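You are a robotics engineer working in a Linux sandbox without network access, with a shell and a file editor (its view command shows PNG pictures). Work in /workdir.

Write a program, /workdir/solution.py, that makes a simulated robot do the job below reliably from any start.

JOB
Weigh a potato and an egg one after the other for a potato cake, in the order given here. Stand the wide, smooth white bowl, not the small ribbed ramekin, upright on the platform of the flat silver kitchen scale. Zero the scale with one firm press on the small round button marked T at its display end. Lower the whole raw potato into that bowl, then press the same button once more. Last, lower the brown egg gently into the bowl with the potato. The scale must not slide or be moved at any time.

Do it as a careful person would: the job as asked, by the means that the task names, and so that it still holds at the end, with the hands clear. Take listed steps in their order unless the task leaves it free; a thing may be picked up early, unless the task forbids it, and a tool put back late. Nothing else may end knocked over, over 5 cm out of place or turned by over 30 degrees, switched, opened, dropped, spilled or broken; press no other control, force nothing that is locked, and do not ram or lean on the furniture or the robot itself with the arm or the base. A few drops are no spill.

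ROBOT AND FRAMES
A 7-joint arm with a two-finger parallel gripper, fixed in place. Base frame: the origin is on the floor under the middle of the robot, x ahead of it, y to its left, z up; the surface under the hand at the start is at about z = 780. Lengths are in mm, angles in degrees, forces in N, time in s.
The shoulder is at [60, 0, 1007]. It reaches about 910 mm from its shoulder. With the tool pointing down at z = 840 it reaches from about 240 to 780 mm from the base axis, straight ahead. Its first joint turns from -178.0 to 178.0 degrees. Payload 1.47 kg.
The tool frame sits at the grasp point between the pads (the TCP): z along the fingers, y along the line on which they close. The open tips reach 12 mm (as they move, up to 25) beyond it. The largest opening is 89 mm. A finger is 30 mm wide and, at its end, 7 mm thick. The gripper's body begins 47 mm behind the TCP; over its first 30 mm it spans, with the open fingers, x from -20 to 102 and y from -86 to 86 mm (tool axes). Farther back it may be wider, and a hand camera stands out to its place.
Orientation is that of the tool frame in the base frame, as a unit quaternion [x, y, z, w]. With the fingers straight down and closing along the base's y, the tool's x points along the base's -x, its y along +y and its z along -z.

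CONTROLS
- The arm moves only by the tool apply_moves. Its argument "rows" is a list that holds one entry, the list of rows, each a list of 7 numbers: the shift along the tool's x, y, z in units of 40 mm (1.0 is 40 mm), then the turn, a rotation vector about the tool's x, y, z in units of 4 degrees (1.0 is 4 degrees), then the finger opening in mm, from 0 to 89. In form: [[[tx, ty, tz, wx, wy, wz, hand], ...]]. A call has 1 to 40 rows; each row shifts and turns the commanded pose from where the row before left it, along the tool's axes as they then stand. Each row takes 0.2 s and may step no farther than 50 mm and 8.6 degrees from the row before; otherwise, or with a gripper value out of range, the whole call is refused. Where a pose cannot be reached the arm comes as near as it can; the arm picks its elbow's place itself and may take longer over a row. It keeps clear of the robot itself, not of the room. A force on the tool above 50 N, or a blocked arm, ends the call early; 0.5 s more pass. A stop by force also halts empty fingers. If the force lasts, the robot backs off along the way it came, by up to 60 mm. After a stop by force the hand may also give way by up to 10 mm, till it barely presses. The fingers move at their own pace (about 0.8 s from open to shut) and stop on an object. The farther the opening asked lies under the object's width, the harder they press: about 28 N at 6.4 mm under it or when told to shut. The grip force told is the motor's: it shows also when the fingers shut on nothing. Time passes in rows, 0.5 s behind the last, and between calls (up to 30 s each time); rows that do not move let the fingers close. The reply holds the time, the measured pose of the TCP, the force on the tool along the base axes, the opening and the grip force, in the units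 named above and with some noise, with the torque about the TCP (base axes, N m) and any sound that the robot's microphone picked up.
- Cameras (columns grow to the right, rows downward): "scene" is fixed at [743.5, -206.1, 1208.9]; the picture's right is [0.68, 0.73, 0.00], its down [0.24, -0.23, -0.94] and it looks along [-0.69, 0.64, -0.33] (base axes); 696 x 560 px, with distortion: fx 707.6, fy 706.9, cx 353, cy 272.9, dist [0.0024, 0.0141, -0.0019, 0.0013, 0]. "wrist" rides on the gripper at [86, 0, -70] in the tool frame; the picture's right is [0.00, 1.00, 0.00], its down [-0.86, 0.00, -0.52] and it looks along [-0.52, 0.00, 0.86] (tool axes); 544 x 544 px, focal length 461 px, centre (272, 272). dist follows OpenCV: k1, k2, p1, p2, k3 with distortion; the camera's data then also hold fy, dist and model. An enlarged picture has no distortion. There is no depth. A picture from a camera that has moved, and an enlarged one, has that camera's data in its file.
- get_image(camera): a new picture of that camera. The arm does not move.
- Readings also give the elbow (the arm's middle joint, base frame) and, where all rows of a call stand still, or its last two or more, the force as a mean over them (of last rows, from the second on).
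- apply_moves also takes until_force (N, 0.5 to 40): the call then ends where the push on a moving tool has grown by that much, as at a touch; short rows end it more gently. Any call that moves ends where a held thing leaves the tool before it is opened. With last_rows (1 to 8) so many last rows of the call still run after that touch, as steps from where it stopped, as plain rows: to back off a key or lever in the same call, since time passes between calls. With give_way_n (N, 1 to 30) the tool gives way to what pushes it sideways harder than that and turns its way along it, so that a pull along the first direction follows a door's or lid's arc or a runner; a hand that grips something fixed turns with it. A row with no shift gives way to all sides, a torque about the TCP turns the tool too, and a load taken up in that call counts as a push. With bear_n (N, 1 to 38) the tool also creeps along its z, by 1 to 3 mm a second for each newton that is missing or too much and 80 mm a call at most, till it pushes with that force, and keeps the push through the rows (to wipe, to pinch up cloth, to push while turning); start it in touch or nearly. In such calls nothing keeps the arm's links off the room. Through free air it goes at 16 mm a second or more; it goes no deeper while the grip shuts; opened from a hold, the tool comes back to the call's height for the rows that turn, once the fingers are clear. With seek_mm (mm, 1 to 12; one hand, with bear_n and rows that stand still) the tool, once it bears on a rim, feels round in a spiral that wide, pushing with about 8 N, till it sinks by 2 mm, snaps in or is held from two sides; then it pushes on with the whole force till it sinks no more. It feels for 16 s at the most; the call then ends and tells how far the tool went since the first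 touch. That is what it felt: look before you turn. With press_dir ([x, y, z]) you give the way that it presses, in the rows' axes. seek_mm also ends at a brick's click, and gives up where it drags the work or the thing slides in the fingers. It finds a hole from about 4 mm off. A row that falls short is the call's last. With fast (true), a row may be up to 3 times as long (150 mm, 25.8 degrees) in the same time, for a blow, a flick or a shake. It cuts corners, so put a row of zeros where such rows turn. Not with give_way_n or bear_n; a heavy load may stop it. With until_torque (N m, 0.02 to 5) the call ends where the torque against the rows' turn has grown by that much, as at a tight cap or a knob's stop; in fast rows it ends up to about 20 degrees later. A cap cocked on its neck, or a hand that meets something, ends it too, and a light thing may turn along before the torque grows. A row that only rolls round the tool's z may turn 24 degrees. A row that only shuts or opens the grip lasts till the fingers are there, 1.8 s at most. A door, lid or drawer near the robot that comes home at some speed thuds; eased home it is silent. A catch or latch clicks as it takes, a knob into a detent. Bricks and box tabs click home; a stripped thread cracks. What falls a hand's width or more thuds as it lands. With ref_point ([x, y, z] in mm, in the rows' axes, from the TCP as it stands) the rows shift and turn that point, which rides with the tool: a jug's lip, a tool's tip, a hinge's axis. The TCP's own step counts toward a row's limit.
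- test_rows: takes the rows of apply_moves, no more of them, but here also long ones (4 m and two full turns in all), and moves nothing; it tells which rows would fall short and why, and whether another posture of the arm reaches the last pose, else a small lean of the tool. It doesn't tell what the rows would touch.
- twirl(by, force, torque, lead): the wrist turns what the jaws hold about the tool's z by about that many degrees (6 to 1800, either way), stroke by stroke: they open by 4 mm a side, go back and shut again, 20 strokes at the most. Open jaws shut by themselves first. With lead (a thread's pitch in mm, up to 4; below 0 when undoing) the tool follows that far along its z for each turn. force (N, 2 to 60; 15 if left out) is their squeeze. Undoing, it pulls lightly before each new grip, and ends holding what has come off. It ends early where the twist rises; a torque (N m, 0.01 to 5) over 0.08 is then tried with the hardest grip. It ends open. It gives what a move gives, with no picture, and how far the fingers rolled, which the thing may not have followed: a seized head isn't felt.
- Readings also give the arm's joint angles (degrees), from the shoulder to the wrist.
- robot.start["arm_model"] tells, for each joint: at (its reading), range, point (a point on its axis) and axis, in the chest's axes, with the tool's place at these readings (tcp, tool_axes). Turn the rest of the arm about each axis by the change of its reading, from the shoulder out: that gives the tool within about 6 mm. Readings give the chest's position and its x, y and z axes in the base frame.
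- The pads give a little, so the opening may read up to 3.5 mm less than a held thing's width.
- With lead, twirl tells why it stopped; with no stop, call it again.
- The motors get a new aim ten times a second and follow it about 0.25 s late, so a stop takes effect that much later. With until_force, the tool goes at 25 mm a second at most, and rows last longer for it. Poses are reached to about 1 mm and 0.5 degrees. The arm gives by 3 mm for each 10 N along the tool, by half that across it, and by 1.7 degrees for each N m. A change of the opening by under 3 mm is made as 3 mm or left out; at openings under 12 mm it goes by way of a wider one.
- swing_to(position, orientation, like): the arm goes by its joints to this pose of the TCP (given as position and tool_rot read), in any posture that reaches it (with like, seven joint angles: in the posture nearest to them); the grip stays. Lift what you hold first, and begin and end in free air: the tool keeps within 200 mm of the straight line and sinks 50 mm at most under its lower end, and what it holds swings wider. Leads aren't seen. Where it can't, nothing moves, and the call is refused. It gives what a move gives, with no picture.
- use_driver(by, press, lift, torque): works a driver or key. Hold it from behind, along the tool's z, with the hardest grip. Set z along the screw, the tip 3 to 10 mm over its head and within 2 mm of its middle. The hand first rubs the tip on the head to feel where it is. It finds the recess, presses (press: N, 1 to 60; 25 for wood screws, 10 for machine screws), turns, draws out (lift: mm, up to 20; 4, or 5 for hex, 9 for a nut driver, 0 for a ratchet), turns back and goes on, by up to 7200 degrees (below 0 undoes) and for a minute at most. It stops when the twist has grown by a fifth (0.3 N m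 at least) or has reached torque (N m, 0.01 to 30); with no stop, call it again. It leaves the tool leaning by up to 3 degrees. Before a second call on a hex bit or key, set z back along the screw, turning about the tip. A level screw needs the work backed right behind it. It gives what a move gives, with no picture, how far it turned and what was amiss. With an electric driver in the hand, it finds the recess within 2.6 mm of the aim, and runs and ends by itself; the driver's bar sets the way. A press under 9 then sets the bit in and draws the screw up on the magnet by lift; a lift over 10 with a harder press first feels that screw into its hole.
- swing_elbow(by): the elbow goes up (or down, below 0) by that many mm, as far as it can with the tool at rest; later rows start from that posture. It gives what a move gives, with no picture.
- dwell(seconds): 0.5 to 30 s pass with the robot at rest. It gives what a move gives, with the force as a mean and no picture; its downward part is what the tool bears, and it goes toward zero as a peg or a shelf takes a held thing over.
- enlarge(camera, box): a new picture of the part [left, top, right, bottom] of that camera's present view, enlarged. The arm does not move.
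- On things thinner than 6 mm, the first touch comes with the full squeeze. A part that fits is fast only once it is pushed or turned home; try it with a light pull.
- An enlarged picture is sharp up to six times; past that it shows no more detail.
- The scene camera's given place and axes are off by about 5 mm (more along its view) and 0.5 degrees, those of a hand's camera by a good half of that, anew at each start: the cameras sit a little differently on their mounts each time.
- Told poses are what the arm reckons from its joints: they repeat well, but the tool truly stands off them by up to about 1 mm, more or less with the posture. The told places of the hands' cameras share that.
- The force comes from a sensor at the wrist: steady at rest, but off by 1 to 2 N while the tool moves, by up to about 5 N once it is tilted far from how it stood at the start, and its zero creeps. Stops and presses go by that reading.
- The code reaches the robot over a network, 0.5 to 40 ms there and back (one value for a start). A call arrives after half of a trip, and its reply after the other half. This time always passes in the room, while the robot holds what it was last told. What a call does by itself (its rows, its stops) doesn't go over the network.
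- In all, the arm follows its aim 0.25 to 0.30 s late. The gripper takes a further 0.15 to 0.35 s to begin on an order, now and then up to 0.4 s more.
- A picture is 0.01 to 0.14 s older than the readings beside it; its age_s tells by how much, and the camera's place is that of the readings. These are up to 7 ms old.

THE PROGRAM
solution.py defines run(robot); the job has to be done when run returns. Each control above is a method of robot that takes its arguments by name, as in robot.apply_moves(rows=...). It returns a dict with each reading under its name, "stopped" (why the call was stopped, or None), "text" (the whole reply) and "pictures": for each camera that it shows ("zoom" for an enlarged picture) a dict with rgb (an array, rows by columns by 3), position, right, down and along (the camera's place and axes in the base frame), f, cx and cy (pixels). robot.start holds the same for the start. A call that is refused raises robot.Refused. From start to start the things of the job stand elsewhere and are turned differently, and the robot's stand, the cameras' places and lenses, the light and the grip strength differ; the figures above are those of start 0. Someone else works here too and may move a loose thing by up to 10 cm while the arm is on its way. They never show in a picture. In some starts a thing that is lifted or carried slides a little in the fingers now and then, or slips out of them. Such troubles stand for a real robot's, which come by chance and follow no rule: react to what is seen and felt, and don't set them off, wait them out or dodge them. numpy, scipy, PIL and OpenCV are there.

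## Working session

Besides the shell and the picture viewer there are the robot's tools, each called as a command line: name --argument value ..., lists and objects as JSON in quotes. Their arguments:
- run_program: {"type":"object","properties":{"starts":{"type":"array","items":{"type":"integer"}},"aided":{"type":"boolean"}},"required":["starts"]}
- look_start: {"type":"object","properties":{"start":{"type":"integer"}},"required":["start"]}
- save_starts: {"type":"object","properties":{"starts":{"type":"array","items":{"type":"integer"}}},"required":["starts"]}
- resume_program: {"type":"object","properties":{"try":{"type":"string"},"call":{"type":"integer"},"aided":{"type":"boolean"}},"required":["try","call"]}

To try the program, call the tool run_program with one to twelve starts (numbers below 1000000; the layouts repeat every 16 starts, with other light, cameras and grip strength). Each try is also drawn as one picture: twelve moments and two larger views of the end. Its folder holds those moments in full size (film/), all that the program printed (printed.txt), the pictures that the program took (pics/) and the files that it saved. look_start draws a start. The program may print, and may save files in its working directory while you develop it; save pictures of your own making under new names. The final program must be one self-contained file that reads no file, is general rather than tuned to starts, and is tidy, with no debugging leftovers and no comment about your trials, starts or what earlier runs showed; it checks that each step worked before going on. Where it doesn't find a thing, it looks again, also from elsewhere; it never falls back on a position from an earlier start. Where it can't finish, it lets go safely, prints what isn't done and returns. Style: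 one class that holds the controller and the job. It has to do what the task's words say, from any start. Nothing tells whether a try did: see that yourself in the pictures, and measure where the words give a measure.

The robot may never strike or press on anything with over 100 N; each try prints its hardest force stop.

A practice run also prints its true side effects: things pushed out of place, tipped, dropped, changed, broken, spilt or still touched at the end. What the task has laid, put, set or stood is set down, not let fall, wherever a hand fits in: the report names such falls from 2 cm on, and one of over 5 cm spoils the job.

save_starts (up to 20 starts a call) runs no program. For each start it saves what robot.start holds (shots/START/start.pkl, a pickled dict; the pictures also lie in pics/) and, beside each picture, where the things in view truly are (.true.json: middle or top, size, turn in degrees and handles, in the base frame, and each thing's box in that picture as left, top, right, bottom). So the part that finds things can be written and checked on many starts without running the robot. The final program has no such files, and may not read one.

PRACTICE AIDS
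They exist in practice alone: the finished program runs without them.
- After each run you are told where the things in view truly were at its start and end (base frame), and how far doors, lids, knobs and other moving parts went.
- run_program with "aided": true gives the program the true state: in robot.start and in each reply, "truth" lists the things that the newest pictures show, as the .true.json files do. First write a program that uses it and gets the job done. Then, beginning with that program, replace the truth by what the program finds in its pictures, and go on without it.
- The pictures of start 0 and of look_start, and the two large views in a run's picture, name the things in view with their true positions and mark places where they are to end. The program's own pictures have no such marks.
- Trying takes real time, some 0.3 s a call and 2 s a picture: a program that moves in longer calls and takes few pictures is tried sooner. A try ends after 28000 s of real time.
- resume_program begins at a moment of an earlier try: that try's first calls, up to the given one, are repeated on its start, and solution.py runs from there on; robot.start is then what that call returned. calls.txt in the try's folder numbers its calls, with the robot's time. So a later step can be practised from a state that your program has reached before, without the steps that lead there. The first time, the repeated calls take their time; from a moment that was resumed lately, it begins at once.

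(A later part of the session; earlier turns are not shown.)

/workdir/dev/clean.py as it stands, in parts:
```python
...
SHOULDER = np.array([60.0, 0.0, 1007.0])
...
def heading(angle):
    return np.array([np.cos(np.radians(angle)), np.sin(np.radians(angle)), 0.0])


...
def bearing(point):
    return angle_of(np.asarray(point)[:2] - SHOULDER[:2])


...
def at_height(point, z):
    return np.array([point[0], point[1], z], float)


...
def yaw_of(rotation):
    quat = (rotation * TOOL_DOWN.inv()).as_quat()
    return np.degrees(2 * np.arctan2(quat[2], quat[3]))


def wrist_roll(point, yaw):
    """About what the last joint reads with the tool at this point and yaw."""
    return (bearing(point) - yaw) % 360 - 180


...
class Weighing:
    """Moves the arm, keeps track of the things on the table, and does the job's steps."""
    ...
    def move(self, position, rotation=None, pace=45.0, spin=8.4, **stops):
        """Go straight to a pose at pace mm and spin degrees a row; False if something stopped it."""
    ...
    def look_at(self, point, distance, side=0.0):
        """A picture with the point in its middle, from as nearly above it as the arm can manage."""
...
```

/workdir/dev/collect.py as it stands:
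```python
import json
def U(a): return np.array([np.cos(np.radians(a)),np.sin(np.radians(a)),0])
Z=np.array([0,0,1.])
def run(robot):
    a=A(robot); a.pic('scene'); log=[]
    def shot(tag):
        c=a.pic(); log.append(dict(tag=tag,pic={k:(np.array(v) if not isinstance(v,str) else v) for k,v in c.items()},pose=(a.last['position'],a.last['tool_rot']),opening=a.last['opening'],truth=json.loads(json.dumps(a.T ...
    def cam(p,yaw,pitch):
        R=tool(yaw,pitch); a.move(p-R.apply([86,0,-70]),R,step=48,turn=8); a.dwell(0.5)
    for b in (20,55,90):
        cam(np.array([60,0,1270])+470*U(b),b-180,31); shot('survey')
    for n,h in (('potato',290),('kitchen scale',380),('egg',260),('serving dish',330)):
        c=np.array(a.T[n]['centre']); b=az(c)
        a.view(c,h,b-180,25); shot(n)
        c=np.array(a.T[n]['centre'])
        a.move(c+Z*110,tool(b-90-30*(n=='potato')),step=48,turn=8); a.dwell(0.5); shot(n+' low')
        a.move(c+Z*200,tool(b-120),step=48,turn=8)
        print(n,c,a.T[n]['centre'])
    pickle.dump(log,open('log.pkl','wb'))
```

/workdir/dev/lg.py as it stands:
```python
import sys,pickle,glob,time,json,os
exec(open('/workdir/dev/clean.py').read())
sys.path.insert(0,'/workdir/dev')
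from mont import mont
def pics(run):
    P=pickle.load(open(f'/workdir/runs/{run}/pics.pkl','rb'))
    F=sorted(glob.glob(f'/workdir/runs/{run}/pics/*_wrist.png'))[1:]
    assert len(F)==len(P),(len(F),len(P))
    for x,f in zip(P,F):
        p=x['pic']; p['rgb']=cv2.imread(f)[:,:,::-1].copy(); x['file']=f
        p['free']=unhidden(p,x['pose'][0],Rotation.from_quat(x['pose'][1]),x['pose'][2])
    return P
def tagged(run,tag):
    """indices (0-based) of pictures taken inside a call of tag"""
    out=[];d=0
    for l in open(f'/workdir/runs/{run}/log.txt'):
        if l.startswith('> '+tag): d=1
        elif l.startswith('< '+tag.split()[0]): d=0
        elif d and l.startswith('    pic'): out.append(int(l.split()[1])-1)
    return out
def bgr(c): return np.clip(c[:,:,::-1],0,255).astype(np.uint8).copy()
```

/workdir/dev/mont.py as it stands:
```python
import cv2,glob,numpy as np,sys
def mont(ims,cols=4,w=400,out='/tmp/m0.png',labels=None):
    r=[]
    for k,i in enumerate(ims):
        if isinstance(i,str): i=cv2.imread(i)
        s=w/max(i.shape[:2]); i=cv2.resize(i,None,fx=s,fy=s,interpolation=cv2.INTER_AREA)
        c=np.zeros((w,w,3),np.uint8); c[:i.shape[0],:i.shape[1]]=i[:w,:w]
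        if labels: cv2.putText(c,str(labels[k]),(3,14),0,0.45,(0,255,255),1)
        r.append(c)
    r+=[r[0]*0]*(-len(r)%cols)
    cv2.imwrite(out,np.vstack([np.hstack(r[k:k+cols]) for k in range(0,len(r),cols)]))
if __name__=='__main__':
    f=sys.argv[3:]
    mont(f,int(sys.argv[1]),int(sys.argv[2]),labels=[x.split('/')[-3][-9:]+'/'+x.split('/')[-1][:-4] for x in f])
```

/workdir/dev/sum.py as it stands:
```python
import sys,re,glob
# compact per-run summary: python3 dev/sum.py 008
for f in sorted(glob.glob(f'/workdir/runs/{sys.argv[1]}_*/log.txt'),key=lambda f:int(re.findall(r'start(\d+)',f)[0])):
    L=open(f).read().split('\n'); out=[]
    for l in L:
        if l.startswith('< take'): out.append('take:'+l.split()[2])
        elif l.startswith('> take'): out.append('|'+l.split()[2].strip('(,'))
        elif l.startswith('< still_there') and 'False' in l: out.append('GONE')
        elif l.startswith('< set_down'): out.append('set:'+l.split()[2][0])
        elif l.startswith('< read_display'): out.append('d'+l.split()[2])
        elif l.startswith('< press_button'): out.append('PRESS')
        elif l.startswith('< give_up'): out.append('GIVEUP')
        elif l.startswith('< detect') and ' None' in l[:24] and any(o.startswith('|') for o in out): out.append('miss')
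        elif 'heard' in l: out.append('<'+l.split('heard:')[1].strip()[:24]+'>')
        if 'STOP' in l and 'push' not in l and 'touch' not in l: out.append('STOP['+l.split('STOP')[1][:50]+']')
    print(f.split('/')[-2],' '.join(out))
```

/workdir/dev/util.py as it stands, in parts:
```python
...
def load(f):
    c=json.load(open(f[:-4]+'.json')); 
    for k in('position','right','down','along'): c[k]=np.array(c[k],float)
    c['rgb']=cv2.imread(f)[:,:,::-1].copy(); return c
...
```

```bash
cd /workdir; sed -i "s/if 'STOP' in l and 'push' not in l and 'touch' not in l:/if 'STOP' in l and 'force on the tool changed' not in l:/" dev/sum.py; python3 dev/sum.py 008; grep -v '^    pic\|^> ' runs/008_start7/log.txt | cut -c1-230 | awk '/read_display  1/{n++} n>=2' | head -60
```

```text
008_start1 |bowl take:3.70 set:T d3 <click> PRESS d1 |potato take:1.46 set:T d2 <click> PRESS d1 |egg take:None |egg GONE take:None |egg take:0.81 set:T d2
008_start2 |bowl take:3.43 set:T d3 <click> PRESS d1 miss miss |potato take:1.76 set:T d3 <click> PRESS d1 |egg take:0.50 set:T d2
008_start3 |bowl take:3.32 set:T d3 <click> PRESS d1 |potato take:1.73 set:T d3 <click> PRESS d1 |egg take:0.72 set:T d2
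008_start5 |bowl take:3.05 set:T d2 <click> PRESS d1 miss miss |potato take:1.26 set:T d2 <click> PRESS d1 |egg take:0.37 set:T miss miss miss miss miss miss miss miss miss miss miss miss miss miss miss miss miss miss GIVEUP
008_start6 |bowl take:3.47 set:T d3 <click> PRESS d1 |potato take:1.33 set:T d3 <click> PRESS d1 |egg take:0.60 set:T d2
008_start7 |bowl take:3.04 set:T d3 <click> PRESS d1 |potato take:1.89 set:T d3 <click> PRESS d1 |egg take:None |egg take:None |egg take:None |egg take:None |egg take:None |egg take:None |egg take:None GIVEUP
008_start8 |bowl GONE take:None |bowl take:3.71 set:T d2 <click> PRESS d1 |potato take:1.39 set:T d3 <click> PRESS d1 |egg take:0.67 set:T d2
008_start9 |bowl GONE take:None |bowl take:3.46 set:T d2 <click> PRESS d1 miss miss |potato take:1.76 set:T d3 <click> PRESS d1 |egg take:0.82 set:T d2
< read_display  1  cpu 0.1
    #162 266s apply 14 [498.1, 470.8, 943.5] F [-0.1, 0.2, 0.2] T [-0.02, 0.0, -0.01] o 88.8 0.1 j [176, -30, -123, 109, -48, 29, 32] 
    #163 267s dwell  [498.1, 470.8, 943.5] F [0.01, 0.13, 0.01] T [0.0, 0.01, 0.0] o 88.8 0.1 j  
< detect egg {at=[521.5, 498.2, 812.0] yaw=140.78 length=46.31 width=40.98 score=0.69} err [-1.5, 0.2] dz -1 dyaw 13.8 cpu 1.1
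< locate  ({at=[521.5, 498.2, 812.0] yaw=140.78 length=46.31 width=40.98 score=0.69}, <pic>) err [-1.5, 0.2] dz -1 dyaw 13.8 RAM {at=[509.3, 508.7, 825.0] yaw=0.00 score=0.86}[509.0, 509.0, 803.0] cpu 1.1
< plan_food_grasp  ([511.5, 506.4, 824.8], R(yaw 321 z [0.0, 0.0, -1.0]), 46.48, 40.98)  cpu 2.5
< plan_egg_place  ([288.0, 468.8, 867.0], R(yaw 345 z [-0.39, 0.11, -0.91]))  cpu 2.8
    #165 276s apply 15 [503.3, 487.0, 939.7] F [0.1, 0.3, 0.0] T [-0.02, 0.01, -0.01] o 46.0 0.0 j [175, -67, -93, 81, -63, 75, -15] 
    #166 277s apply 15 [503.5, 487.3, 938.9] F [-0.4, 0.4, 0.1] T [-0.05, -0.04, -0.02] o 46.0 0.0 j [176, -67, -93, 81, -63, 75, -15] 
    #167 278s dwell  [503.8, 487.1, 938.8] F [0.01, 0.24, 0.17] T [-0.01, -0.01, 0.0] o 46.0 0.1 j  
    #168 278s apply 17 [504.1, 485.8, 938.8] F [0.4, -0.1, 0.4] T [0.01, 0.06, 0.02] o 46.0 0.0 j [175, -67, -93, 81, -63, 75, -15] 
    #169 280s dwell  [504.1, 485.8, 938.7] F [0.38, 0.02, 0.33] T [-0.01, 0.04, 0.01] o 46.0 0.0 j  
    #170 280s apply 17 [504.1, 486.0, 937.5] F [0.1, 0.0, 0.3] T [0.01, 0.02, 0.0] o 46.0 0.1 j [175, -67, -93, 81, -63, 75, -16] 
    #171 281s dwell  [504.1, 486.0, 937.7] F [0.09, 0.03, 0.28] T [0.01, 0.03, 0.0] o 46.0 0.0 j  
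    #172 282s apply 17 [505.5, 485.3, 937.8] F [-0.2, 0.1, 0.5] T [-0.02, -0.02, -0.01] o 46.0 0.2 j [175, -67, -93, 81, -63, 75, -16] 
    #173 283s apply 4 [505.7, 484.1, 945.6] F [0.0, 0.3, 0.3] T [-0.05, 0.01, 0.0] o 46.0 0.1 j [175, -67, -92, 80, -62, 76, -16] 
< take  None  cpu 0.0
< move_food  None  cpu 5.3
    #174 285s apply 7 [496.6, 470.9, 942.4] F [0.0, -0.1, 0.3] T [0.01, 0.02, 0.02] o 88.8 0.0 j [163, -54, -97, 106, -79, 51, 45] 
    #175 286s dwell  [496.6, 470.9, 942.4] F [0.02, -0.09, 0.08] T [0.02, 0.0, 0.01] o 88.8 0.0 j  
< detect egg {at=[521.6, 498.4, 812.0] yaw=139.51 length=47.12 width=41.99 score=0.71} err [-1.4, 0.4] dz -1 dyaw 12.5 cpu 1.0
< locate  ({at=[521.6, 498.4, 812.0] yaw=139.51 length=47.12 width=41.99 score=0.71}, <pic>) err [-1.4, 0.4] dz -1 dyaw 12.5 RAM {at=[509.3, 509.0, 825.0] yaw=0.00 score=0.90}[509.0, 509.0, 803.0] cpu 1.0
< plan_food_grasp  ([511.7, 506.9, 824.7], R(yaw 140 z [0.0, 0.0, -1.0]), 47.49, 41.99)  cpu 2.4
< plan_egg_place  ([287.9, 468.8, 866.9], R(yaw -195 z [-0.39, 0.11, -0.91]))  cpu 2.8
    #177 294s apply 15 [500.1, 482.2, 940.9] F [0.1, 0.2, 0.1] T [-0.01, 0.03, -0.01] o 47.2 0.1 j [175, -64, -91, 92, -85, 79, 67] 
    #178 295s apply 16 [499.6, 481.7, 940.2] F [0.0, -0.2, 0.3] T [0.03, 0.02, 0.02] o 46.8 0.0 j [175, -65, -90, 92, -86, 80, 67] 
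    #179 296s dwell  [499.6, 481.7, 940.3] F [0.07, -0.11, 0.28] T [0.03, 0.05, 0.02] o 46.8 0.0 j  
    #180 296s apply 22 [500.3, 480.5, 940.6] F [0.4, 0.2, 0.1] T [-0.02, 0.06, 0.0] o 47.2 0.0 j [175, -67, -89, 92, -87, 81, 68] 
    #181 298s dwell  [500.6, 480.3, 940.2] F [0.29, 0.15, 0.16] T [-0.02, 0.05, 0.0] o 47.2 0.0 j  
    #182 298s apply 22 [502.0, 479.8, 940.2] F [0.2, 0.0, -0.2] T [0.02, 0.02, 0.01] o 47.2 0.0 j [175, -66, -89, 92, -87, 82, 68] 
    #183 299s dwell  [501.9, 479.8, 940.2] F [0.21, 0.12, -0.09] T [0.0, 0.02, 0.01] o 47.2 0.1 j  
    #184 300s apply 22 [501.9, 479.8, 940.1] F [0.1, -0.1, 0.1] T [0.02, 0.04, 0.01] o 46.8 0.0 j [176, -66, -89, 92, -87, 82, 68] 
    #185 301s apply 4 [503.1, 477.9, 955.4] F [0.0, 0.2, 0.1] T [-0.02, 0.01, 0.0] o 47.2 0.0 j [175, -64, -89, 91, -84, 81, 67] 
< take  None  cpu 0.0
< move_food  None  cpu 5.2
    #186 303s apply 5 [495.6, 471.5, 942.9] F [0.1, 0.1, 0.4] T [-0.02, 0.03, 0.01] o 88.8 0.0 j [162, -71, -86, 106, -92, 66, 47] 
    #187 304s dwell  [495.8, 471.5, 942.9] F [0.22, 0.1, 0.44] T [-0.03, 0.06, 0.02] o 88.8 0.0 j  
< detect egg {at=[521.5, 498.4, 812.0] yaw=138.45 length=47.23 width=41.97 score=0.68} err [-1.5, 0.4] dz -1 dyaw 11.5 cpu 0.8
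< locate  ({at=[521.5, 498.4, 812.0] yaw=138.45 length=47.23 width=41.97 score=0.68}, <pic>) err [-1.5, 0.4] dz -1 dyaw 11.5 RAM {at=[508.9, 509.3, 825.0] yaw=0.00 score=0.88}[509.0, 509.0, 803.0] cpu 0.9
< plan_food_grasp  ([511.8, 507.0, 824.7], R(yaw 318 z [0.0, 0.0, -1.0]), 47.47, 41.97)  cpu 2.3
< plan_egg_place  ([287.9, 468.8, 866.9], R(yaw 345 z [-0.39, 0.11, -0.91]))  cpu 2.5
    #189 312s apply 15 [503.3, 488.3, 939.4] F [0.5, 0.1, 0.2] T [-0.01, 0.07, 0.01] o 47.2 0.0 j [175, -70, -90, 81, -66, 76, -12] 
    #190 312s apply 15 [503.4, 487.4, 939.4] F [0.1, 0.0, 0.2] T [0.01, 0.02, 0.0] o 47.2 0.0 j [175, -70, -90, 81, -66, 77, -13] 
    #191 314s dwell  [503.5, 487.4, 939.5] F [0.08, 0.02, 0.16] T [0.0, 0.01, 0.0] o 47.2 0.1 j  
    #192 314s apply 17 [504.3, 487.7, 938.4] F [0.1, 0.2, 0.3] T [-0.03, 0.02, 0.0] o 47.2 0.1 j [176, -70, -90, 81, -66, 77, -13] 
    #193 315s dwell  [504.3, 487.7, 938.5] F [0.04, 0.11, 0.26] T [-0.01, 0.01, 0.0] o 47.2 0.1 j  
    #194 316s apply 17 [504.9, 486.7, 938.3] F [0.2, 0.3, 0.3] T [-0.04, 0.04, 0.0] o 47.2 0.0 j [175, -70, -90, 81, -66, 77, -14] 
    #195 317s dwell  [504.9, 486.7, 938.3] F [0.2, 0.28, 0.21] T [-0.04, 0.03, 0.0] o 47.2 0.1 j  
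    #196 318s apply 17 [505.0, 486.8, 937.6] F [0.1, 0.3, 0.2] T [-0.04, 0.03, 0.0] o 47.2 0.0 j [175, -70, -90, 81, -66, 77, -13] 
    #197 319s apply 4 [505.8, 485.6, 945.1] F [0.2, 0.4, 0.5] T [-0.06, 0.03, 0.0] o 47.2 0.1 j [175, -70, -89, 80, -66, 78, -14] 
< take  None  cpu 0.0
< move_food  None  cpu 4.8
    #198 321s apply 7 [496.2, 470.5, 942.8] F [0.0, 0.0, 0.1] T [-0.01, 0.02, 0.01] o 88.4 0.1 j [162, -60, -92, 106, -84, 56, 46] 
    #199 322s dwell  [496.4, 470.6, 943.0] F [0.03, 0.04, 0.21] T [-0.01, 0.03, 0.01] o 88.4 0.1 j  
< detect egg {at=[521.6, 498.5, 812.0] yaw=138.70 length=46.84 width=41.38 score=0.70} err [-1.4, 0.5] dz -1 dyaw 11.7 cpu 0.9
< locate  ({at=[521.6, 498.5, 812.0] yaw=138.70 length=46.84 width=41.38 score=0.70}, <pic>) err [-1.4, 0.5] dz -1 dyaw 11.7 RAM {at=[509.3, 509.1, 825.0] yaw=0.00 score=0.89}[509.0, 509.0, 803.0] cpu 0.9
< plan_food_grasp  ([511.9, 507.1, 824.8], R(yaw 139 z [0.0, 0.0, -1.0]), 46.88, 41.38)  cpu 2.3
< plan_egg_place  ([288.0, 468.8, 867.0], R(yaw -195 z [-0.39, 0.11, -0.91]))  cpu 2.9
    #201 330s apply 15 [498.6, 482.1, 941.2] F [0.0, 0.1, 0.1] T [-0.02, 0.02, 0.01] o 46.8 0.1 j [176, -65, -90, 92, -85, 80, 67] 
    #202 330s apply 16 [499.8, 481.1, 940.5] F [0.0, -0.1, 0.2] T [0.01, 0.02, 0.01] o 46.8 0.2 j [175, -65, -90, 92, -86, 80, 68] 
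```

```bash
cd /workdir; grep '^    #.*apply\|^> ' runs/008_start7/log.txt | sed 's/F \[.*o / o /' | cut -c1-130 | awk '/^>/{print substr($0,1,30); next} {split($0,a,"j "); if (a[2]!=last) print; last=a[2]}' | grep -v 'apply 1 ' | head -110; grep -h 'joint angles\|swing' -r dev/ctl.py dev/aided.py dev/collect.py | head
```

```text
    #1 4s apply 18 [250.9, 388.5, 1165.6]  o 88.8 0.0 j [45, -32, 13, 125, 12, 56, -9] 
> calibrate ()
> locate (scale)
    #4 9s apply 3 [232.5, 421.3, 1074.2]  o 88.8 0.0 j [48, -28, 18, 137, 14, 40, -10] 
    #10 16s apply 15 [183.6, 409.2, 934.7]  o 88.8 0.0 j [70, 11, 16, 110, -24, 84, 145] 
    #14 22s apply 15 [213.8, 385.5, 935.1]  o 88.8 0.1 j [87, -26, -23, 159, -28, 16, 20] 
    #18 27s apply 15 [243.8, 385.1, 935.0]  o 88.8 0.2 j [164, -54, -90, 109, -25, 85, -103] 
> locate (scale)
    #22 33s apply 15 [232.3, 420.8, 1073.4]  o 88.8 0.0 j [98, -30, -26, 137, -22, 41, 17] 
> locate (bowl)
    #25 35s apply 3 [250.0, 387.9, 1166.0]  o 88.8 0.1 j [96, -35, -23, 124, -22, 58, 17] 
    #28 39s apply 6 [439.2, 209.8, 1164.1]  o 88.8 0.1 j [77, -39, -33, 124, -32, 62, 24] 
    #31 41s apply 3 [509.6, 220.5, 1073.3]  o 88.8 0.1 j [80, -26, -47, 128, -33, 43, 24] 
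> move_bowl ({at=[544.1, 238.3
> plan_bowl_grasp ({at=[544.1,
> take (bowl, [494.5, 186.1, 8
    #34 47s apply 18 [488.3, 177.8, 935.7]  o 40.0 0.2 j [104, -46, -76, 133, -51, 53, -80] 
    #35 50s apply 12 [487.6, 178.7, 877.1]  o 40.0 0.1 j [109, -44, -86, 137, -58, 44, -76] 
> still_there (bowl, {at=[544.
    #40 58s apply 23 [494.7, 185.5, 844.1]  o 40.0 0.1 j [116, -44, -95, 136, -62, 39, -74] 
    #44 63s apply 5 [495.0, 185.8, 859.7]  o 12.0 25.1 j [115, -44, -92, 135, -59, 42, -75] 
    #46 66s apply 4 [494.8, 185.5, 890.9]  o 12.0 25.0 j [110, -44, -85, 134, -56, 46, -77] 
    #47 74s apply 38 [201.7, 424.0, 890.7]  o 5.2 23.7 j [141, -16, -67, 141, -40, 36, -33] 
> set_down (863.00, 3.04)
    #52 84s apply 35 [202.0, 423.2, 873.6]  o 5.2 23.8 j [143, -12, -70, 142, -37, 31, -34] STOP stopped in row 23: the force on t
> let_go (24)
    #68 100s apply 8 [194.5, 414.5, 907.4]  o 28.8 0.1 j [136, -21, -60, 142, -42, 41, -31] 
    #69 101s apply 2 [194.7, 414.5, 934.4]  o 28.8 0.0 j [135, -25, -57, 140, -42, 47, -31] 
> locate (scale)
    #70 104s apply 13 [231.3, 421.1, 1074.2]  o 88.8 0.0 j [112, -34, -37, 135, -34, 46, 25] 
> locate (bowl)
> read_display ()
    #76 110s apply 11 [253.8, 356.8, 953.5]  o 88.8 0.1 j [144, -65, -77, 126, -33, 74, -71] 
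> press_button (6)
    #79 119s apply 33 [254.6, 353.7, 934.0]  o 0.0 19.3 j [94, -12, -31, 134, -7, 57, 152] 
    #80 122s apply 12 [254.7, 351.8, 874.2]  o 0.0 19.7 j [92, -6, -31, 139, -5, 46, 150] 
    #81 124s apply 9 [253.6, 352.0, 830.1]  o 0.0 19.9 j [92, 1, -31, 141, 1, 38, 146] 
    #85 133s apply 30 [254.9, 352.8, 842.0]  o 0.0 19.6 j [91, -2, -30, 141, -1, 40, 147]  heard: click
> read_display ()
    #86 134s apply 4 [254.2, 352.6, 935.5]  o 0.0 19.8 j [89, -12, -26, 134, -6, 57, 151] 
    #87 141s apply 33 [253.7, 356.2, 952.9]  o 88.8 0.1 j [143, -62, -77, 126, -30, 73, -73] 
> locate (potato)
    #90 145s apply 9 [70.0, 511.5, 971.9]  o 88.8 0.1 j [139, -13, -50, 138, -25, 21, 19] 
> move_food (potato, {at=[65.4
> plan_food_grasp (potato, {at
> plan_potato_place ({at=[65.4
> take (potato, [65.4, 548.9, 
    #93 153s apply 16 [65.6, 548.8, 935.8]  o 86.0 0.0 j [129, 22, -46, 101, 18, 64, 90] 
    #94 157s apply 15 [65.6, 549.4, 860.3]  o 86.0 0.1 j [121, 26, -36, 106, 18, 54, 90] 
> still_there (potato, {at=[65
    #99 168s apply 31 [65.4, 549.1, 813.4]  o 86.0 0.0 j [116, 30, -30, 108, 19, 47, 90] 
    #103 173s apply 5 [65.4, 548.8, 828.3]  o 66.0 21.8 j [116, 28, -30, 108, 18, 49, 90] 
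    #105 176s apply 7 [65.6, 549.4, 922.3]  o 66.0 21.6 j [117, 20, -32, 102, 12, 61, 94] 
    #106 180s apply 16 [245.1, 479.4, 920.5]  o 66.0 22.0 j [92, 13, -30, 111, 19, 60, -14] 
    #112 187s apply 10 [246.1, 481.2, 865.8]  o 66.0 21.6 j [93, 18, -30, 114, 24, 53, -19] 
> set_down (840.87, 1.89)
    #114 194s apply 33 [246.7, 480.7, 843.5]  o 66.0 21.9 j [92, 20, -28, 115, 26, 50, -20] STOP stopped in row 26: the force on t
> let_go (7)
    #142 222s apply 9 [251.1, 475.7, 878.1]  o 73.2 0.0 j [92, 16, -29, 114, 22, 55, -18] 
    #143 223s apply 3 [250.9, 475.5, 935.8]  o 73.2 0.0 j [91, 12, -29, 110, 18, 62, -14] 
> locate (potato)
    #144 225s apply 4 [231.2, 443.8, 997.8]  o 88.8 0.1 j [89, -19, -20, 143, -15, 25, 10] 
> locate (bowl)
    #147 228s apply 3 [240.0, 442.4, 1090.1]  o 88.8 0.1 j [90, -24, -20, 131, -13, 41, 10] 
> read_display ()
    #150 232s apply 11 [252.9, 356.4, 953.9]  o 88.8 0.0 j [136, -38, -79, 128, -7, 65, -92] 
> press_button (6)
    #153 241s apply 33 [254.1, 352.2, 934.0]  o 0.0 19.9 j [64, -11, -3, 134, -1, 56, 146] 
    #154 244s apply 12 [254.1, 352.8, 874.2]  o 0.0 20.0 j [64, -5, -2, 139, 0, 46, 146] 
    #155 246s apply 9 [254.3, 352.6, 830.1]  o 0.0 20.1 j [63, 0, -2, 142, 0, 38, 147] 
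    #157 253s apply 30 [254.0, 352.4, 842.3]  o 0.0 20.3 j [63, -1, -2, 141, 0, 40, 147]  heard: click
> read_display ()
    #158 254s apply 4 [254.1, 352.4, 934.8]  o 0.0 20.0 j [62, -11, 0, 134, 0, 57, 147] 
    #159 262s apply 33 [253.9, 356.9, 954.5]  o 88.8 0.0 j [134, -33, -79, 127, -1, 65, -97] 
> locate (egg)
    #162 266s apply 14 [498.1, 470.8, 943.5]  o 88.8 0.1 j [176, -30, -123, 109, -48, 29, 32] 
> move_food (egg, {at=[521.5, 
> plan_food_grasp (egg, {at=[5
> plan_egg_place ({at=[521.5, 
> take (egg, [511.5, 506.4, 82
    #165 276s apply 15 [503.3, 487.0, 939.7]  o 46.0 0.0 j [175, -67, -93, 81, -63, 75, -15] 
    #166 277s apply 15 [503.5, 487.3, 938.9]  o 46.0 0.0 j [176, -67, -93, 81, -63, 75, -15] 
    #168 278s apply 17 [504.1, 485.8, 938.8]  o 46.0 0.0 j [175, -67, -93, 81, -63, 75, -15] 
    #170 280s apply 17 [504.1, 486.0, 937.5]  o 46.0 0.1 j [175, -67, -93, 81, -63, 75, -16] 
    #173 283s apply 4 [505.7, 484.1, 945.6]  o 46.0 0.1 j [175, -67, -92, 80, -62, 76, -16] 
> locate (egg)
    #174 285s apply 7 [496.6, 470.9, 942.4]  o 88.8 0.0 j [163, -54, -97, 106, -79, 51, 45] 
> move_food (egg, {at=[521.6, 
> plan_food_grasp (egg, {at=[5
> plan_egg_place ({at=[521.6, 
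> take (egg, [511.7, 506.9, 82
    #177 294s apply 15 [500.1, 482.2, 940.9]  o 47.2 0.1 j [175, -64, -91, 92, -85, 79, 67] 
    #178 295s apply 16 [499.6, 481.7, 940.2]  o 46.8 0.0 j [175, -65, -90, 92, -86, 80, 67] 
    #180 296s apply 22 [500.3, 480.5, 940.6]  o 47.2 0.0 j [175, -67, -89, 92, -87, 81, 68] 
    #182 298s apply 22 [502.0, 479.8, 940.2]  o 47.2 0.0 j [175, -66, -89, 92, -87, 82, 68] 
    #184 300s apply 22 [501.9, 479.8, 940.1]  o 46.8 0.0 j [176, -66, -89, 92, -87, 82, 68] 
    #185 301s apply 4 [503.1, 477.9, 955.4]  o 47.2 0.0 j [175, -64, -89, 91, -84, 81, 67] 
> locate (egg)
    #186 303s apply 5 [495.6, 471.5, 942.9]  o 88.8 0.0 j [162, -71, -86, 106, -92, 66, 47] 
> move_food (egg, {at=[521.5, 
> plan_food_grasp (egg, {at=[5
> plan_egg_place ({at=[521.5, 
> take (egg, [511.8, 507.0, 82
    #189 312s apply 15 [503.3, 488.3, 939.4]  o 47.2 0.0 j [175, -70, -90, 81, -66, 76, -12] 
    #190 312s apply 15 [503.4, 487.4, 939.4]  o 47.2 0.0 j [175, -70, -90, 81, -66, 77, -13] 
    #192 314s apply 17 [504.3, 487.7, 938.4]  o 47.2 0.1 j [176, -70, -90, 81, -66, 77, -13] 
    #194 316s apply 17 [504.9, 486.7, 938.3]  o 47.2 0.0 j [175, -70, -90, 81, -66, 77, -14] 
    #196 318s apply 17 [505.0, 486.8, 937.6]  o 47.2 0.0 j [175, -70, -90, 81, -66, 77, -13] 
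    #197 319s apply 4 [505.8, 485.6, 945.1]  o 47.2 0.1 j [175, -70, -89, 80, -66, 78, -14] 
> locate (egg)
        print('move',np.round(p,1),L['position'],'F',L['contact_force'],L['ft_torque'],'o',L['opening'],L['finger_force'],'j',np.round(L['joint angles']),L['stopped'],[l for l in L['text'].split('\n') if 'sound' in l or 'hear' in l])
```

```bash
cd /workdir; python3 - <<'E'
import pickle,numpy as np,glob,re
st=pickle.load(open('shots/0/start.pkl','rb'))
print(st['arm_model'])
for s in range(16):
    st=pickle.load(open(f'shots/{s}/start.pkl','rb')); print(s,st['joint angles'],st['position'],st.get('chest position'))
for f in sorted(glob.glob('runs/00[78]*/log.txt')):
    J=np.array([eval(m) for m in re.findall(r' j (\[[^\]]*\])',open(f).read())])
    print(f,J.min(0),J.max(0))
E
```

```text
{'at': [39.8, -2.61, 0.11, 103.52, 0.01, 79.14, -140.13], 'range': [[-175.0, 175.0], [-116.0, 118.0], [-175.0, 175.0], [-3.0, 181.0], [-175.0, 175.0], [-95.0, 178.0], [-175.0, 175.0]], 'point': [[60.0, 0.0, 0.0], [60.0, 0.0, 0.0], [49.7, -8.5, 292.7], [90.0, 25.1, 295.1], [359.2, 250.3, 306.4], [359.2, 250.3, 306.4], [417.4, 299.0, 209.3]], 'axis': [[0.0, 0.0, 1.0], [-0.6401, 0.7683, 0.0], [-0.035, -0.0292, 0.999], [-0.6416, 0.7671, -0.0001], [0.7532, 0.63, -0.1892], [-0.6415, 0.7671, 0.0001], [-0.0007, -0.0005, -1.0]], 'slides': [False, False, False, False, False, False, False], 'tcp': [417.3, 298.9, 59.5], 'tool_axes': [[-1.0, -0.0006, 0.0007], [-0.0006, 1.0, -0.0005], [-0.0007, -0.0005, -1.0]]}
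0 [39.8, -2.6, 0.1, 103.5, 0.0, 79.1, -140.1] [417.3, 299.0, 1066.5] [0.0, 0.0, 1007.1]
1 [80.6, 0.6, 0.4, 84.8, 0.0, 94.6, -99.0] [133.3, 461.1, 1157.4] [0.2, -0.0, 1006.9]
2 [43.3, -11.9, 0.0, 111.1, 0.0, 80.8, -136.8] [363.9, 285.9, 1079.5] [-0.1, 0.1, 1007.1]
3 [66.4, -34.1, -26.6, 113.9, -14.6, 97.0, -137.9] [346.6, 133.8, 1145.7] [0.2, -0.0, 1007.0]
4 [48.2, 3.3, 0.5, 91.4, 0.1, 85.4, -131.1] [384.5, 370.0, 1098.8] [0.1, 0.0, 1007.2]
5 [48.8, -5.2, 0.4, 96.8, 0.1, 88.3, -130.8] [351.5, 338.1, 1124.3] [0.0, -0.0, 1006.9]
6 [92.5, -10.5, 1.3, 111.9, 0.2, 78.6, -86.4] [31.4, 424.3, 1066.3] [0.1, -0.0, 1006.9]
7 [62.6, -6.1, 1.1, 92.0, 0.1, 94.2, -116.3] [251.0, 388.5, 1159.1] [-0.1, -0.1, 1007.1]
8 [72.1, -16.4, 0.4, 111.8, 0.1, 84.7, -107.6] [176.9, 373.8, 1101.2] [0.1, -0.1, 1007.0]
9 [47.9, -9.8, 0.8, 100.4, 0.1, 89.4, -131.3] [337.3, 316.6, 1131.8] [0.2, -0.1, 1006.9]
10 [65.6, -13.8, 0.5, 108.6, 0.1, 85.2, -114.0] [223.7, 370.4, 1106.0] [-0.1, 0.0, 1006.9]
11 [42.8, 1.9, 1.0, 97.8, 0.0, 80.2, -136.2] [413.1, 338.4, 1069.7] [0.1, 0.1, 1006.9]
12 [27.4, 1.0, 4.7, 94.2, -0.1, 84.7, -147.9] [468.8, 255.8, 1098.1] [-0.1, -0.0, 1007.0]
13 [88.5, -12.3, 0.7, 98.1, 0.1, 94.1, -90.8] [64.6, 400.9, 1159.8] [-0.0, 0.1, 1007.0]
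14 [89.9, 2.0, 0.4, 82.6, 0.0, 95.4, -89.7] [57.1, 472.4, 1160.2] [0.0, -0.1, 1007.0]
15 [57.0, -2.1, 0.7, 87.6, 0.0, 94.5, -122.5] [302.4, 383.1, 1159.0] [-0.0, 0.1, 1006.8]
runs/007_start0/log.txt [   2  -60  -50   75  -28   14 -144] [110  42  35 160  30  87 148]
runs/007_start2/log.txt [   1  -35    0   49  -43   12 -139] [ 63  59  62 154  44  98 154]
runs/007_start4/log.txt [ -16  -80  -55   76  -46   12 -153] [154  41  60 155  43  98 143]
runs/008_start1/log.txt [  24  -66  -66   66  -65   14 -140] [141  49  44 163  29  92 126]
runs/008_start2/log.txt [ -74  -35   -1   49  -43   12 -140] [ 63  61 141 153  44  99 154]
runs/008_start3/log.txt [   9  -44  -29   76  -33   12 -147] [ 85  44  46 162  37  92 148]
runs/008_start5/log.txt [-149  -38    0   56  -48   12 -135] [ 66  86 175 150  50  97 150]
runs/008_start6/log.txt [  31  -43  -96   86  -34   15 -130] [166  38  66 164  34  90 154]
runs/008_start7/log.txt [  45  -71 -123   80  -92   16 -103] [176  30  18 159  26  85 152]
runs/008_start8/log.txt [  25  -50 -100   75  -30   12 -112] [175  40  37 163  32  89 150]
runs/008_start9/log.txt [  23  -47 -102   76  -34   13 -123] [174  40  40 162  42  87 151]
```

```bash
cd /workdir; cat dev/clean.py > solution.py; cat >> solution.py <<'E'

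def run(robot):
    w=Weighing(robot)
    J=lambda t:print(t,round(w.now['time_s']),np.round(w.now['joint angles']).astype(int).tolist(),w.now['position'],w.now['elbow'])
    P=np.array([240,370,798.])
    for side in (0,-120,120,0,90):
        w.look_at(P,240,side); J(f'look {side}')
        w.now=robot.swing_elbow(by=300); J('  elbow'); print('    ',w.now['stopped'],[l for l in w.now['text'].split('\n') if 'elbow' in l][:1])
    w.look_at(P,240,-120);w.look_at(P,240,120); J('drift')
    w.look_at(np.array([521,498,812.]),235); J('egg')
    w.now=robot.swing_elbow(by=300); J('  elbow')
    r=w.rotation; high=at_height(SHOULDER+450*heading(bearing(w.position)),1080)
    w.move(high,r); J('high')
    w.now=robot.swing_to(position=high.tolist(),orientation=r.as_quat().tolist(),like=[float(bearing(high)),-10,0,120,0,60,float(wrist_roll(high,yaw_of(r)))]); J('swung')
    w.look_at(np.array([521,498,812.]),235); J('egg')
    w.look_at(P,240,120); J('drift')
    r=w.rotation; high=at_height(SHOULDER+450*heading(bearing(w.position)),1080)
    w.move(high,r); J('high')
    w.now=robot.swing_to(position=high.tolist(),orientation=r.as_quat().tolist(),like=[float(bearing(high)),-10,0,120,0,60,float(wrist_roll(high,yaw_of(r)))]); J('swung')
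    w.look_at(P,240,120); J('back')
E
```

```text
(no output)
```

run_program --starts '[7]' --aided true

```text
start 7: the program ran to its end; ended at 75 s after 52 calls; force stops 0; side effects: none; picture: runs/009_start7/film.png
truly, at the start (base frame, mm): serving dish middle [545.0, 239.0, 814.0], turned -140.0 degrees; kitchen scale pan top [253.0, 470.0, 798.0], turned -27.0 degrees; kitchen scale tare button middle [254.0, 352.0, 799.0], slid to -0.0 (shut 0.0, open 2.0); potato middle [67.0, 549.0, 806.0], turned 173.0 degrees; egg middle [523.0, 498.0, 813.0], turned -53.0 degrees; kitchen scale middle [244.0, 454.0, 789.0], turned -27.0 degrees
truly, at the end (base frame, mm): serving dish middle [545.0, 239.0, 814.0], turned -140.0 degrees; kitchen scale pan top [253.0, 470.0, 798.0], turned -27.0 degrees; kitchen scale tare button middle [254.0, 352.0, 799.0], slid to -0.0 (shut 0.0, open 2.0); potato middle [67.0, 549.0, 806.0], turned 173.0 degrees; egg middle [523.0, 498.0, 813.0], turned -53.0 degrees; kitchen scale middle [244.0, 454.0, 789.0], turned -27.0 degrees; ramekin middle [509.0, 509.0, 803.0], turned -45.0 degrees; teaspoon middle [261.0, 757.0, 787.0], turned -33.0 degrees; measuring jug middle [692.0, 433.0, 833.0], turned -20.0 degrees
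truly, parts that move: kitchen scale tare button slides from 0 (shut) to 2 (open) mm: -0 at the start, -0 to -0 on the way, -0 at the end
look 0 4 [53, -1, -8, 126, 31, 70, -125] [273.7, 354.2, 934.0] [95.0, 33.2, 1301.1]
  elbow 5 [53, -1, -8, 126, 31, 70, -125] [273.7, 354.2, 934.0] [95.0, 33.2, 1301.1]
     None ['elbow: [95.0, 33.2, 1301.1]']
look -120 14 [-42, -24, 114, 110, -3, 79, 128] [219.9, 401.2, 934.2] [-10.2, 128.1, 1265.9]
  elbow 15 [-69, -14, 146, 109, -15, 81, 138] [220.1, 401.1, 934.2] [48.2, 114.0, 1282.2]
     None ['elbow: [48.2, 114.0, 1282.2]']
look 120 23 [-18, 72, 99, 107, -40, 94, -91] [277.9, 372.7, 933.9] [338.9, -35.9, 1105.0]
  elbow 25 [5, 16, 48, 110, 11, 80, -134] [277.5, 373.0, 934.0] [172.2, 49.3, 1278.0]
     None ['elbow: [172.2, 49.3, 1278.0]']
look 0 28 [-2, -1, 45, 126, 32, 70, -126] [272.6, 354.3, 934.2] [90.8, 37.1, 1301.0]
  elbow 29 [-2, -1, 45, 126, 32, 70, -126] [272.6, 354.3, 934.1] [90.8, 37.1, 1301.0]
     None ['elbow: [90.8, 37.1, 1301.0]']
look 90 32 [-2, -2, 45, 126, 32, 70, -126] [273.2, 353.5, 934.1] [89.0, 36.2, 1301.0]
  elbow 33 [-2, -2, 45, 126, 32, 70, -126] [273.2, 353.5, 934.1] [89.0, 36.2, 1301.0]
     None ['elbow: [89.0, 36.2, 1301.0]']
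drift 50 [-16, 81, 104, 106, -46, 100, -86] [277.6, 372.7, 933.8] [350.7, -28.8, 1062.9]
egg 55 [-18, 54, 83, 106, -78, 51, 45] [495.7, 469.4, 942.2] [305.1, -23.0, 1173.8]
  elbow 57 [22, 18, 26, 112, -19, 21, 14] [495.8, 469.1, 942.4] [178.9, 72.8, 1269.9]
high 59 [22, -30, 22, 136, 18, 42, -13] [365.3, 330.6, 1079.6] [-45.0, -22.1, 1285.0]
swung 60 [65, -29, -16, 137, -14, 41, 10] [366.5, 329.5, 1080.5] [31.1, -96.0, 1287.0]
egg 63 [65, 18, -18, 112, 13, 20, -9] [494.2, 471.0, 941.1] [133.0, 117.1, 1271.0]
drift 69 [44, 12, 4, 109, 21, 83, -142] [277.4, 372.4, 933.6] [136.0, 80.2, 1283.9]
high 70 [42, 12, 6, 85, 21, 105, -134] [286.8, 388.8, 1080.5] [139.0, 80.0, 1282.8]
swung 72 [23, 13, 29, 85, 17, 104, -130] [286.8, 389.0, 1080.4] [153.9, 67.1, 1281.0]
back 75 [22, 13, 29, 109, 16, 82, -138] [278.3, 373.2, 933.9] [154.1, 65.0, 1281.9]
```

```bash
cd /workdir; grep -v '^    pic\|^> \|dwell' runs/008_start1/log.txt | cut -c1-200 | awk '/read_display  1/{n++} n>=2' | head -48;  cat > /tmp/d2.py <<'E'
exec(open('/workdir/dev/lg.py').read())
ims=[]
P=pics('008_start5'); l=tagged('008_start5','locate (egg')
for i in l[:5]: ims.append(bgr(P[i]['pic']['rgb']))
P=pics('008_start1'); l=tagged('008_start1','still_there (egg')
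for i in l[:3]: ims.append(bgr(P[i]['pic']['rgb']))
ims=[cv2.resize(im,(380,380),interpolation=cv2.INTER_AREA) for im in ims]
cv2.imwrite('/tmp/m0.png',np.vstack([np.hstack(ims[i:i+4]) for i in range(0,len(ims),4)]))
E
python3 /tmp/d2.py
```

```text
< read_display  1  cpu 0.1
    #160 249s apply 6 [458.4, 503.8, 942.9] F [-1.2, 1.2, -0.5] T [-0.06, -0.18, -0.12] o 88.7 0.1 j [27, 19, 25, 112, -19, 21, 13] 
< detect egg {at=[487.0, 532.8, 812.0] yaw=139.77 length=46.51 width=42.49 score=0.69} err [-1.0, -0.2] dz -1 dyaw 12.8 cpu 0.9
< locate  ({at=[487.0, 532.8, 812.0] yaw=139.77 length=46.51 width=42.49 score=0.69}, <pic>) err [-1.0, -0.2] dz -1 dyaw 12.8 RAM {at=[474.7, 543.8, 825.0] yaw=0.00 score=0.87}[474.0, 544.0, 803.0] cp
< plan_food_grasp  ([476.4, 540.1, 824.8], R(yaw 314 z [0.13, 0.16, -0.98]), 48.03, 42.53)  cpu 1.5
< plan_egg_place  ([313.1, 560.3, 869.1], R(yaw -1 z [-0.23, 0.21, -0.95]))  cpu 2.5
    #163 258s apply 14 [467.6, 536.2, 935.5] F [-0.6, -0.2, -0.4] T [0.05, -0.09, -0.02] o 48.4 0.1 j [25, 39, 39, 79, -29, 60, -65] 
    #164 262s apply 14 [467.9, 534.7, 869.2] F [-0.5, 0.0, -0.6] T [0.02, -0.11, -0.01] o 48.4 0.2 j [25, 42, 37, 85, -32, 50, -63] 
    #166 264s apply 1 [467.5, 536.2, 869.5] F [-0.5, 0.2, -0.5] T [0.0, -0.09, -0.02] o 48.4 0.0 j [26, 43, 37, 84, -32, 51, -63] 
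    #168 266s apply 1 [467.3, 535.1, 869.8] F [-0.2, 0.1, -0.8] T [0.01, -0.06, -0.01] o 48.4 0.0 j [25, 43, 37, 84, -32, 51, -64] 
< still_there  True {at=[492.2, 528.5, 812.0] yaw=128.57 length=60.77 width=43.57 score=0.44} off [5.2, -4.3, 0.0] cpu 0.5
    #173 273s apply 31 [470.6, 538.7, 848.9] F [-0.5, 0.2, 0.1] T [-0.01, -0.08, -0.02] o 48.4 0.0 j [26, 45, 36, 84, -33, 49, -63] STOP stopped in row 17: the force on the tool changed by as much as 
    #175 275s apply 4 [466.8, 533.3, 878.0] F [-0.5, 0.1, -0.5] T [0.01, -0.11, -0.02] o 48.4 0.1 j [25, 42, 38, 85, -31, 51, -64] 
< take  None  cpu 0.6
< move_food  None  cpu 4.5
    #176 276s apply 3 [466.4, 533.5, 935.5] F [-0.4, 0.0, -0.6] T [0.02, -0.09, -0.03] o 48.4 0.0 j [24, 38, 40, 81, -28, 58, -66] 
    #177 280s apply 14 [463.1, 503.6, 942.8] F [-0.6, 0.5, -0.9] T [0.0, -0.14, -0.07] o 88.4 0.0 j [29, 19, 23, 111, -18, 21, 13] 
< detect egg {at=[487.2, 533.0, 812.0] yaw=139.27 length=46.69 width=40.99 score=0.69} err [-0.8, -0.0] dz -1 dyaw 12.3 cpu 0.9
< locate  ({at=[487.2, 533.0, 812.0] yaw=139.27 length=46.69 width=40.99 score=0.69}, <pic>) err [-0.8, -0.0] dz -1 dyaw 12.3 RAM {at=[474.6, 544.1, 825.0] yaw=0.00 score=0.86}[474.0, 544.0, 803.0] cp
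< plan_food_grasp  ([476.6, 540.3, 824.9], R(yaw 133 z [0.13, 0.16, -0.98]), 46.55, 41.05)  cpu 1.6
< plan_egg_place  ([313.2, 560.2, 869.2], R(yaw 179 z [-0.23, 0.21, -0.95]))  cpu 2.4
    #180 290s apply 16 [467.6, 535.4, 934.3] F [-0.1, 0.0, -0.4] T [0.02, -0.05, -0.02] o 46.4 0.0 j [48, 33, 6, 80, -5, 55, 102] 
    #181 293s apply 13 [467.8, 536.4, 871.2] F [-0.5, 0.3, -0.7] T [0.0, -0.11, -0.03] o 46.4 0.0 j [48, 36, 6, 86, -5, 46, 102] 
    #183 294s apply 1 [468.2, 536.5, 870.2] F [-0.1, 0.2, -0.8] T [0.0, -0.05, 0.0] o 46.4 0.1 j [49, 37, 5, 85, -5, 47, 103] 
< still_there  False  cpu 0.5
< take  None  cpu 0.5
< move_food  None  cpu 4.5
    #187 298s apply 3 [467.7, 535.7, 934.4] F [-0.3, 0.0, -1.0] T [0.03, -0.08, -0.02] o 46.4 0.0 j [49, 33, 6, 80, -4, 55, 102] 
    #188 302s apply 16 [463.9, 503.5, 944.0] F [-1.3, 0.5, -1.0] T [0.02, -0.22, -0.11] o 88.7 0.1 j [30, 19, 22, 111, -17, 20, 12] 
< detect egg {at=[487.0, 533.0, 812.0] yaw=138.53 length=46.71 width=41.32 score=0.70} err [-1.0, 0.0] dz -1 dyaw 11.5 cpu 1.0
< locate  ({at=[487.0, 533.0, 812.0] yaw=138.53 length=46.71 width=41.32 score=0.70}, <pic>) err [-1.0, 0.0] dz -1 dyaw 11.5 RAM {at=[474.7, 543.5, 825.0] yaw=0.00 score=0.86}[474.0, 544.0, 803.0] cpu
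< plan_food_grasp  ([476.3, 540.2, 826.9], R(yaw 133 z [0.13, 0.16, -0.98]), 46.89, 41.39)  cpu 1.7
< plan_egg_place  ([312.4, 550.5, 870.7], R(yaw -198 z [-0.36, 0.31, -0.88]))  cpu 2.5
    #191 312s apply 16 [467.0, 535.9, 935.3] F [-0.5, 0.2, -0.3] T [0.0, -0.1, -0.02] o 46.7 0.1 j [49, 33, 5, 81, -4, 55, 102] 
    #192 315s apply 13 [467.8, 534.7, 871.1] F [-0.4, 0.5, -0.8] T [-0.03, -0.08, -0.02] o 46.7 0.0 j [49, 36, 4, 86, -4, 46, 103] 
    #194 317s apply 1 [467.7, 536.2, 871.5] F [-0.3, 0.2, -0.7] T [-0.01, -0.08, -0.02] o 46.7 0.1 j [50, 36, 4, 85, -4, 46, 103] 
    #196 319s apply 1 [467.1, 535.3, 872.8] F [-0.5, 0.2, -0.7] T [0.01, -0.09, -0.03] o 46.7 0.1 j [50, 36, 4, 86, -4, 46, 103] 
    #198 320s apply 1 [467.3, 535.7, 871.0] F [-0.2, 0.7, -0.6] T [-0.08, -0.07, -0.03] o 46.7 0.1 j [49, 36, 5, 86, -4, 46, 102] 
< still_there  True  cpu 0.5
    #202 330s apply 30 [473.7, 543.2, 827.7] F [-0.6, 0.3, -0.5] T [0.0, -0.12, -0.02] o 46.7 0.1 j [49, 42, 5, 84, -6, 43, 104] 
    #204 332s apply 5 [475.5, 540.9, 826.4] F [-1.3, 0.9, 0.6] T [0.0, -0.05, -0.01] o 46.7 0.3 j [48, 42, 5, 84, -6, 42, 103] 
      TRUE egg [488.0, 533.0, 813.0] -54.0 39
    #205 333s apply 1 [476.3, 540.1, 826.1] F [-0.64, 0.32, 0.11] T [-0.02, -0.1, -0.03] o 41.2 9.7 j [48, 42, 5, 84, -6, 42, 103] 
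      TRUE egg [488.0, 533.0, 813.0] -54.0 38
      TRUE ramekin [474.0, 543.0, 803.0] -45.0 0
    #207 336s apply 5 [476.0, 540.1, 841.0] F [-0.2, 0.2, -1.2] T [0.01, -0.05, -0.02] o 41.2 9.8 j [48, 41, 6, 84, -6, 44, 103] 
      TRUE egg [488.0, 533.0, 828.0] -54.0 38
< take  0.81  cpu 0.5
```

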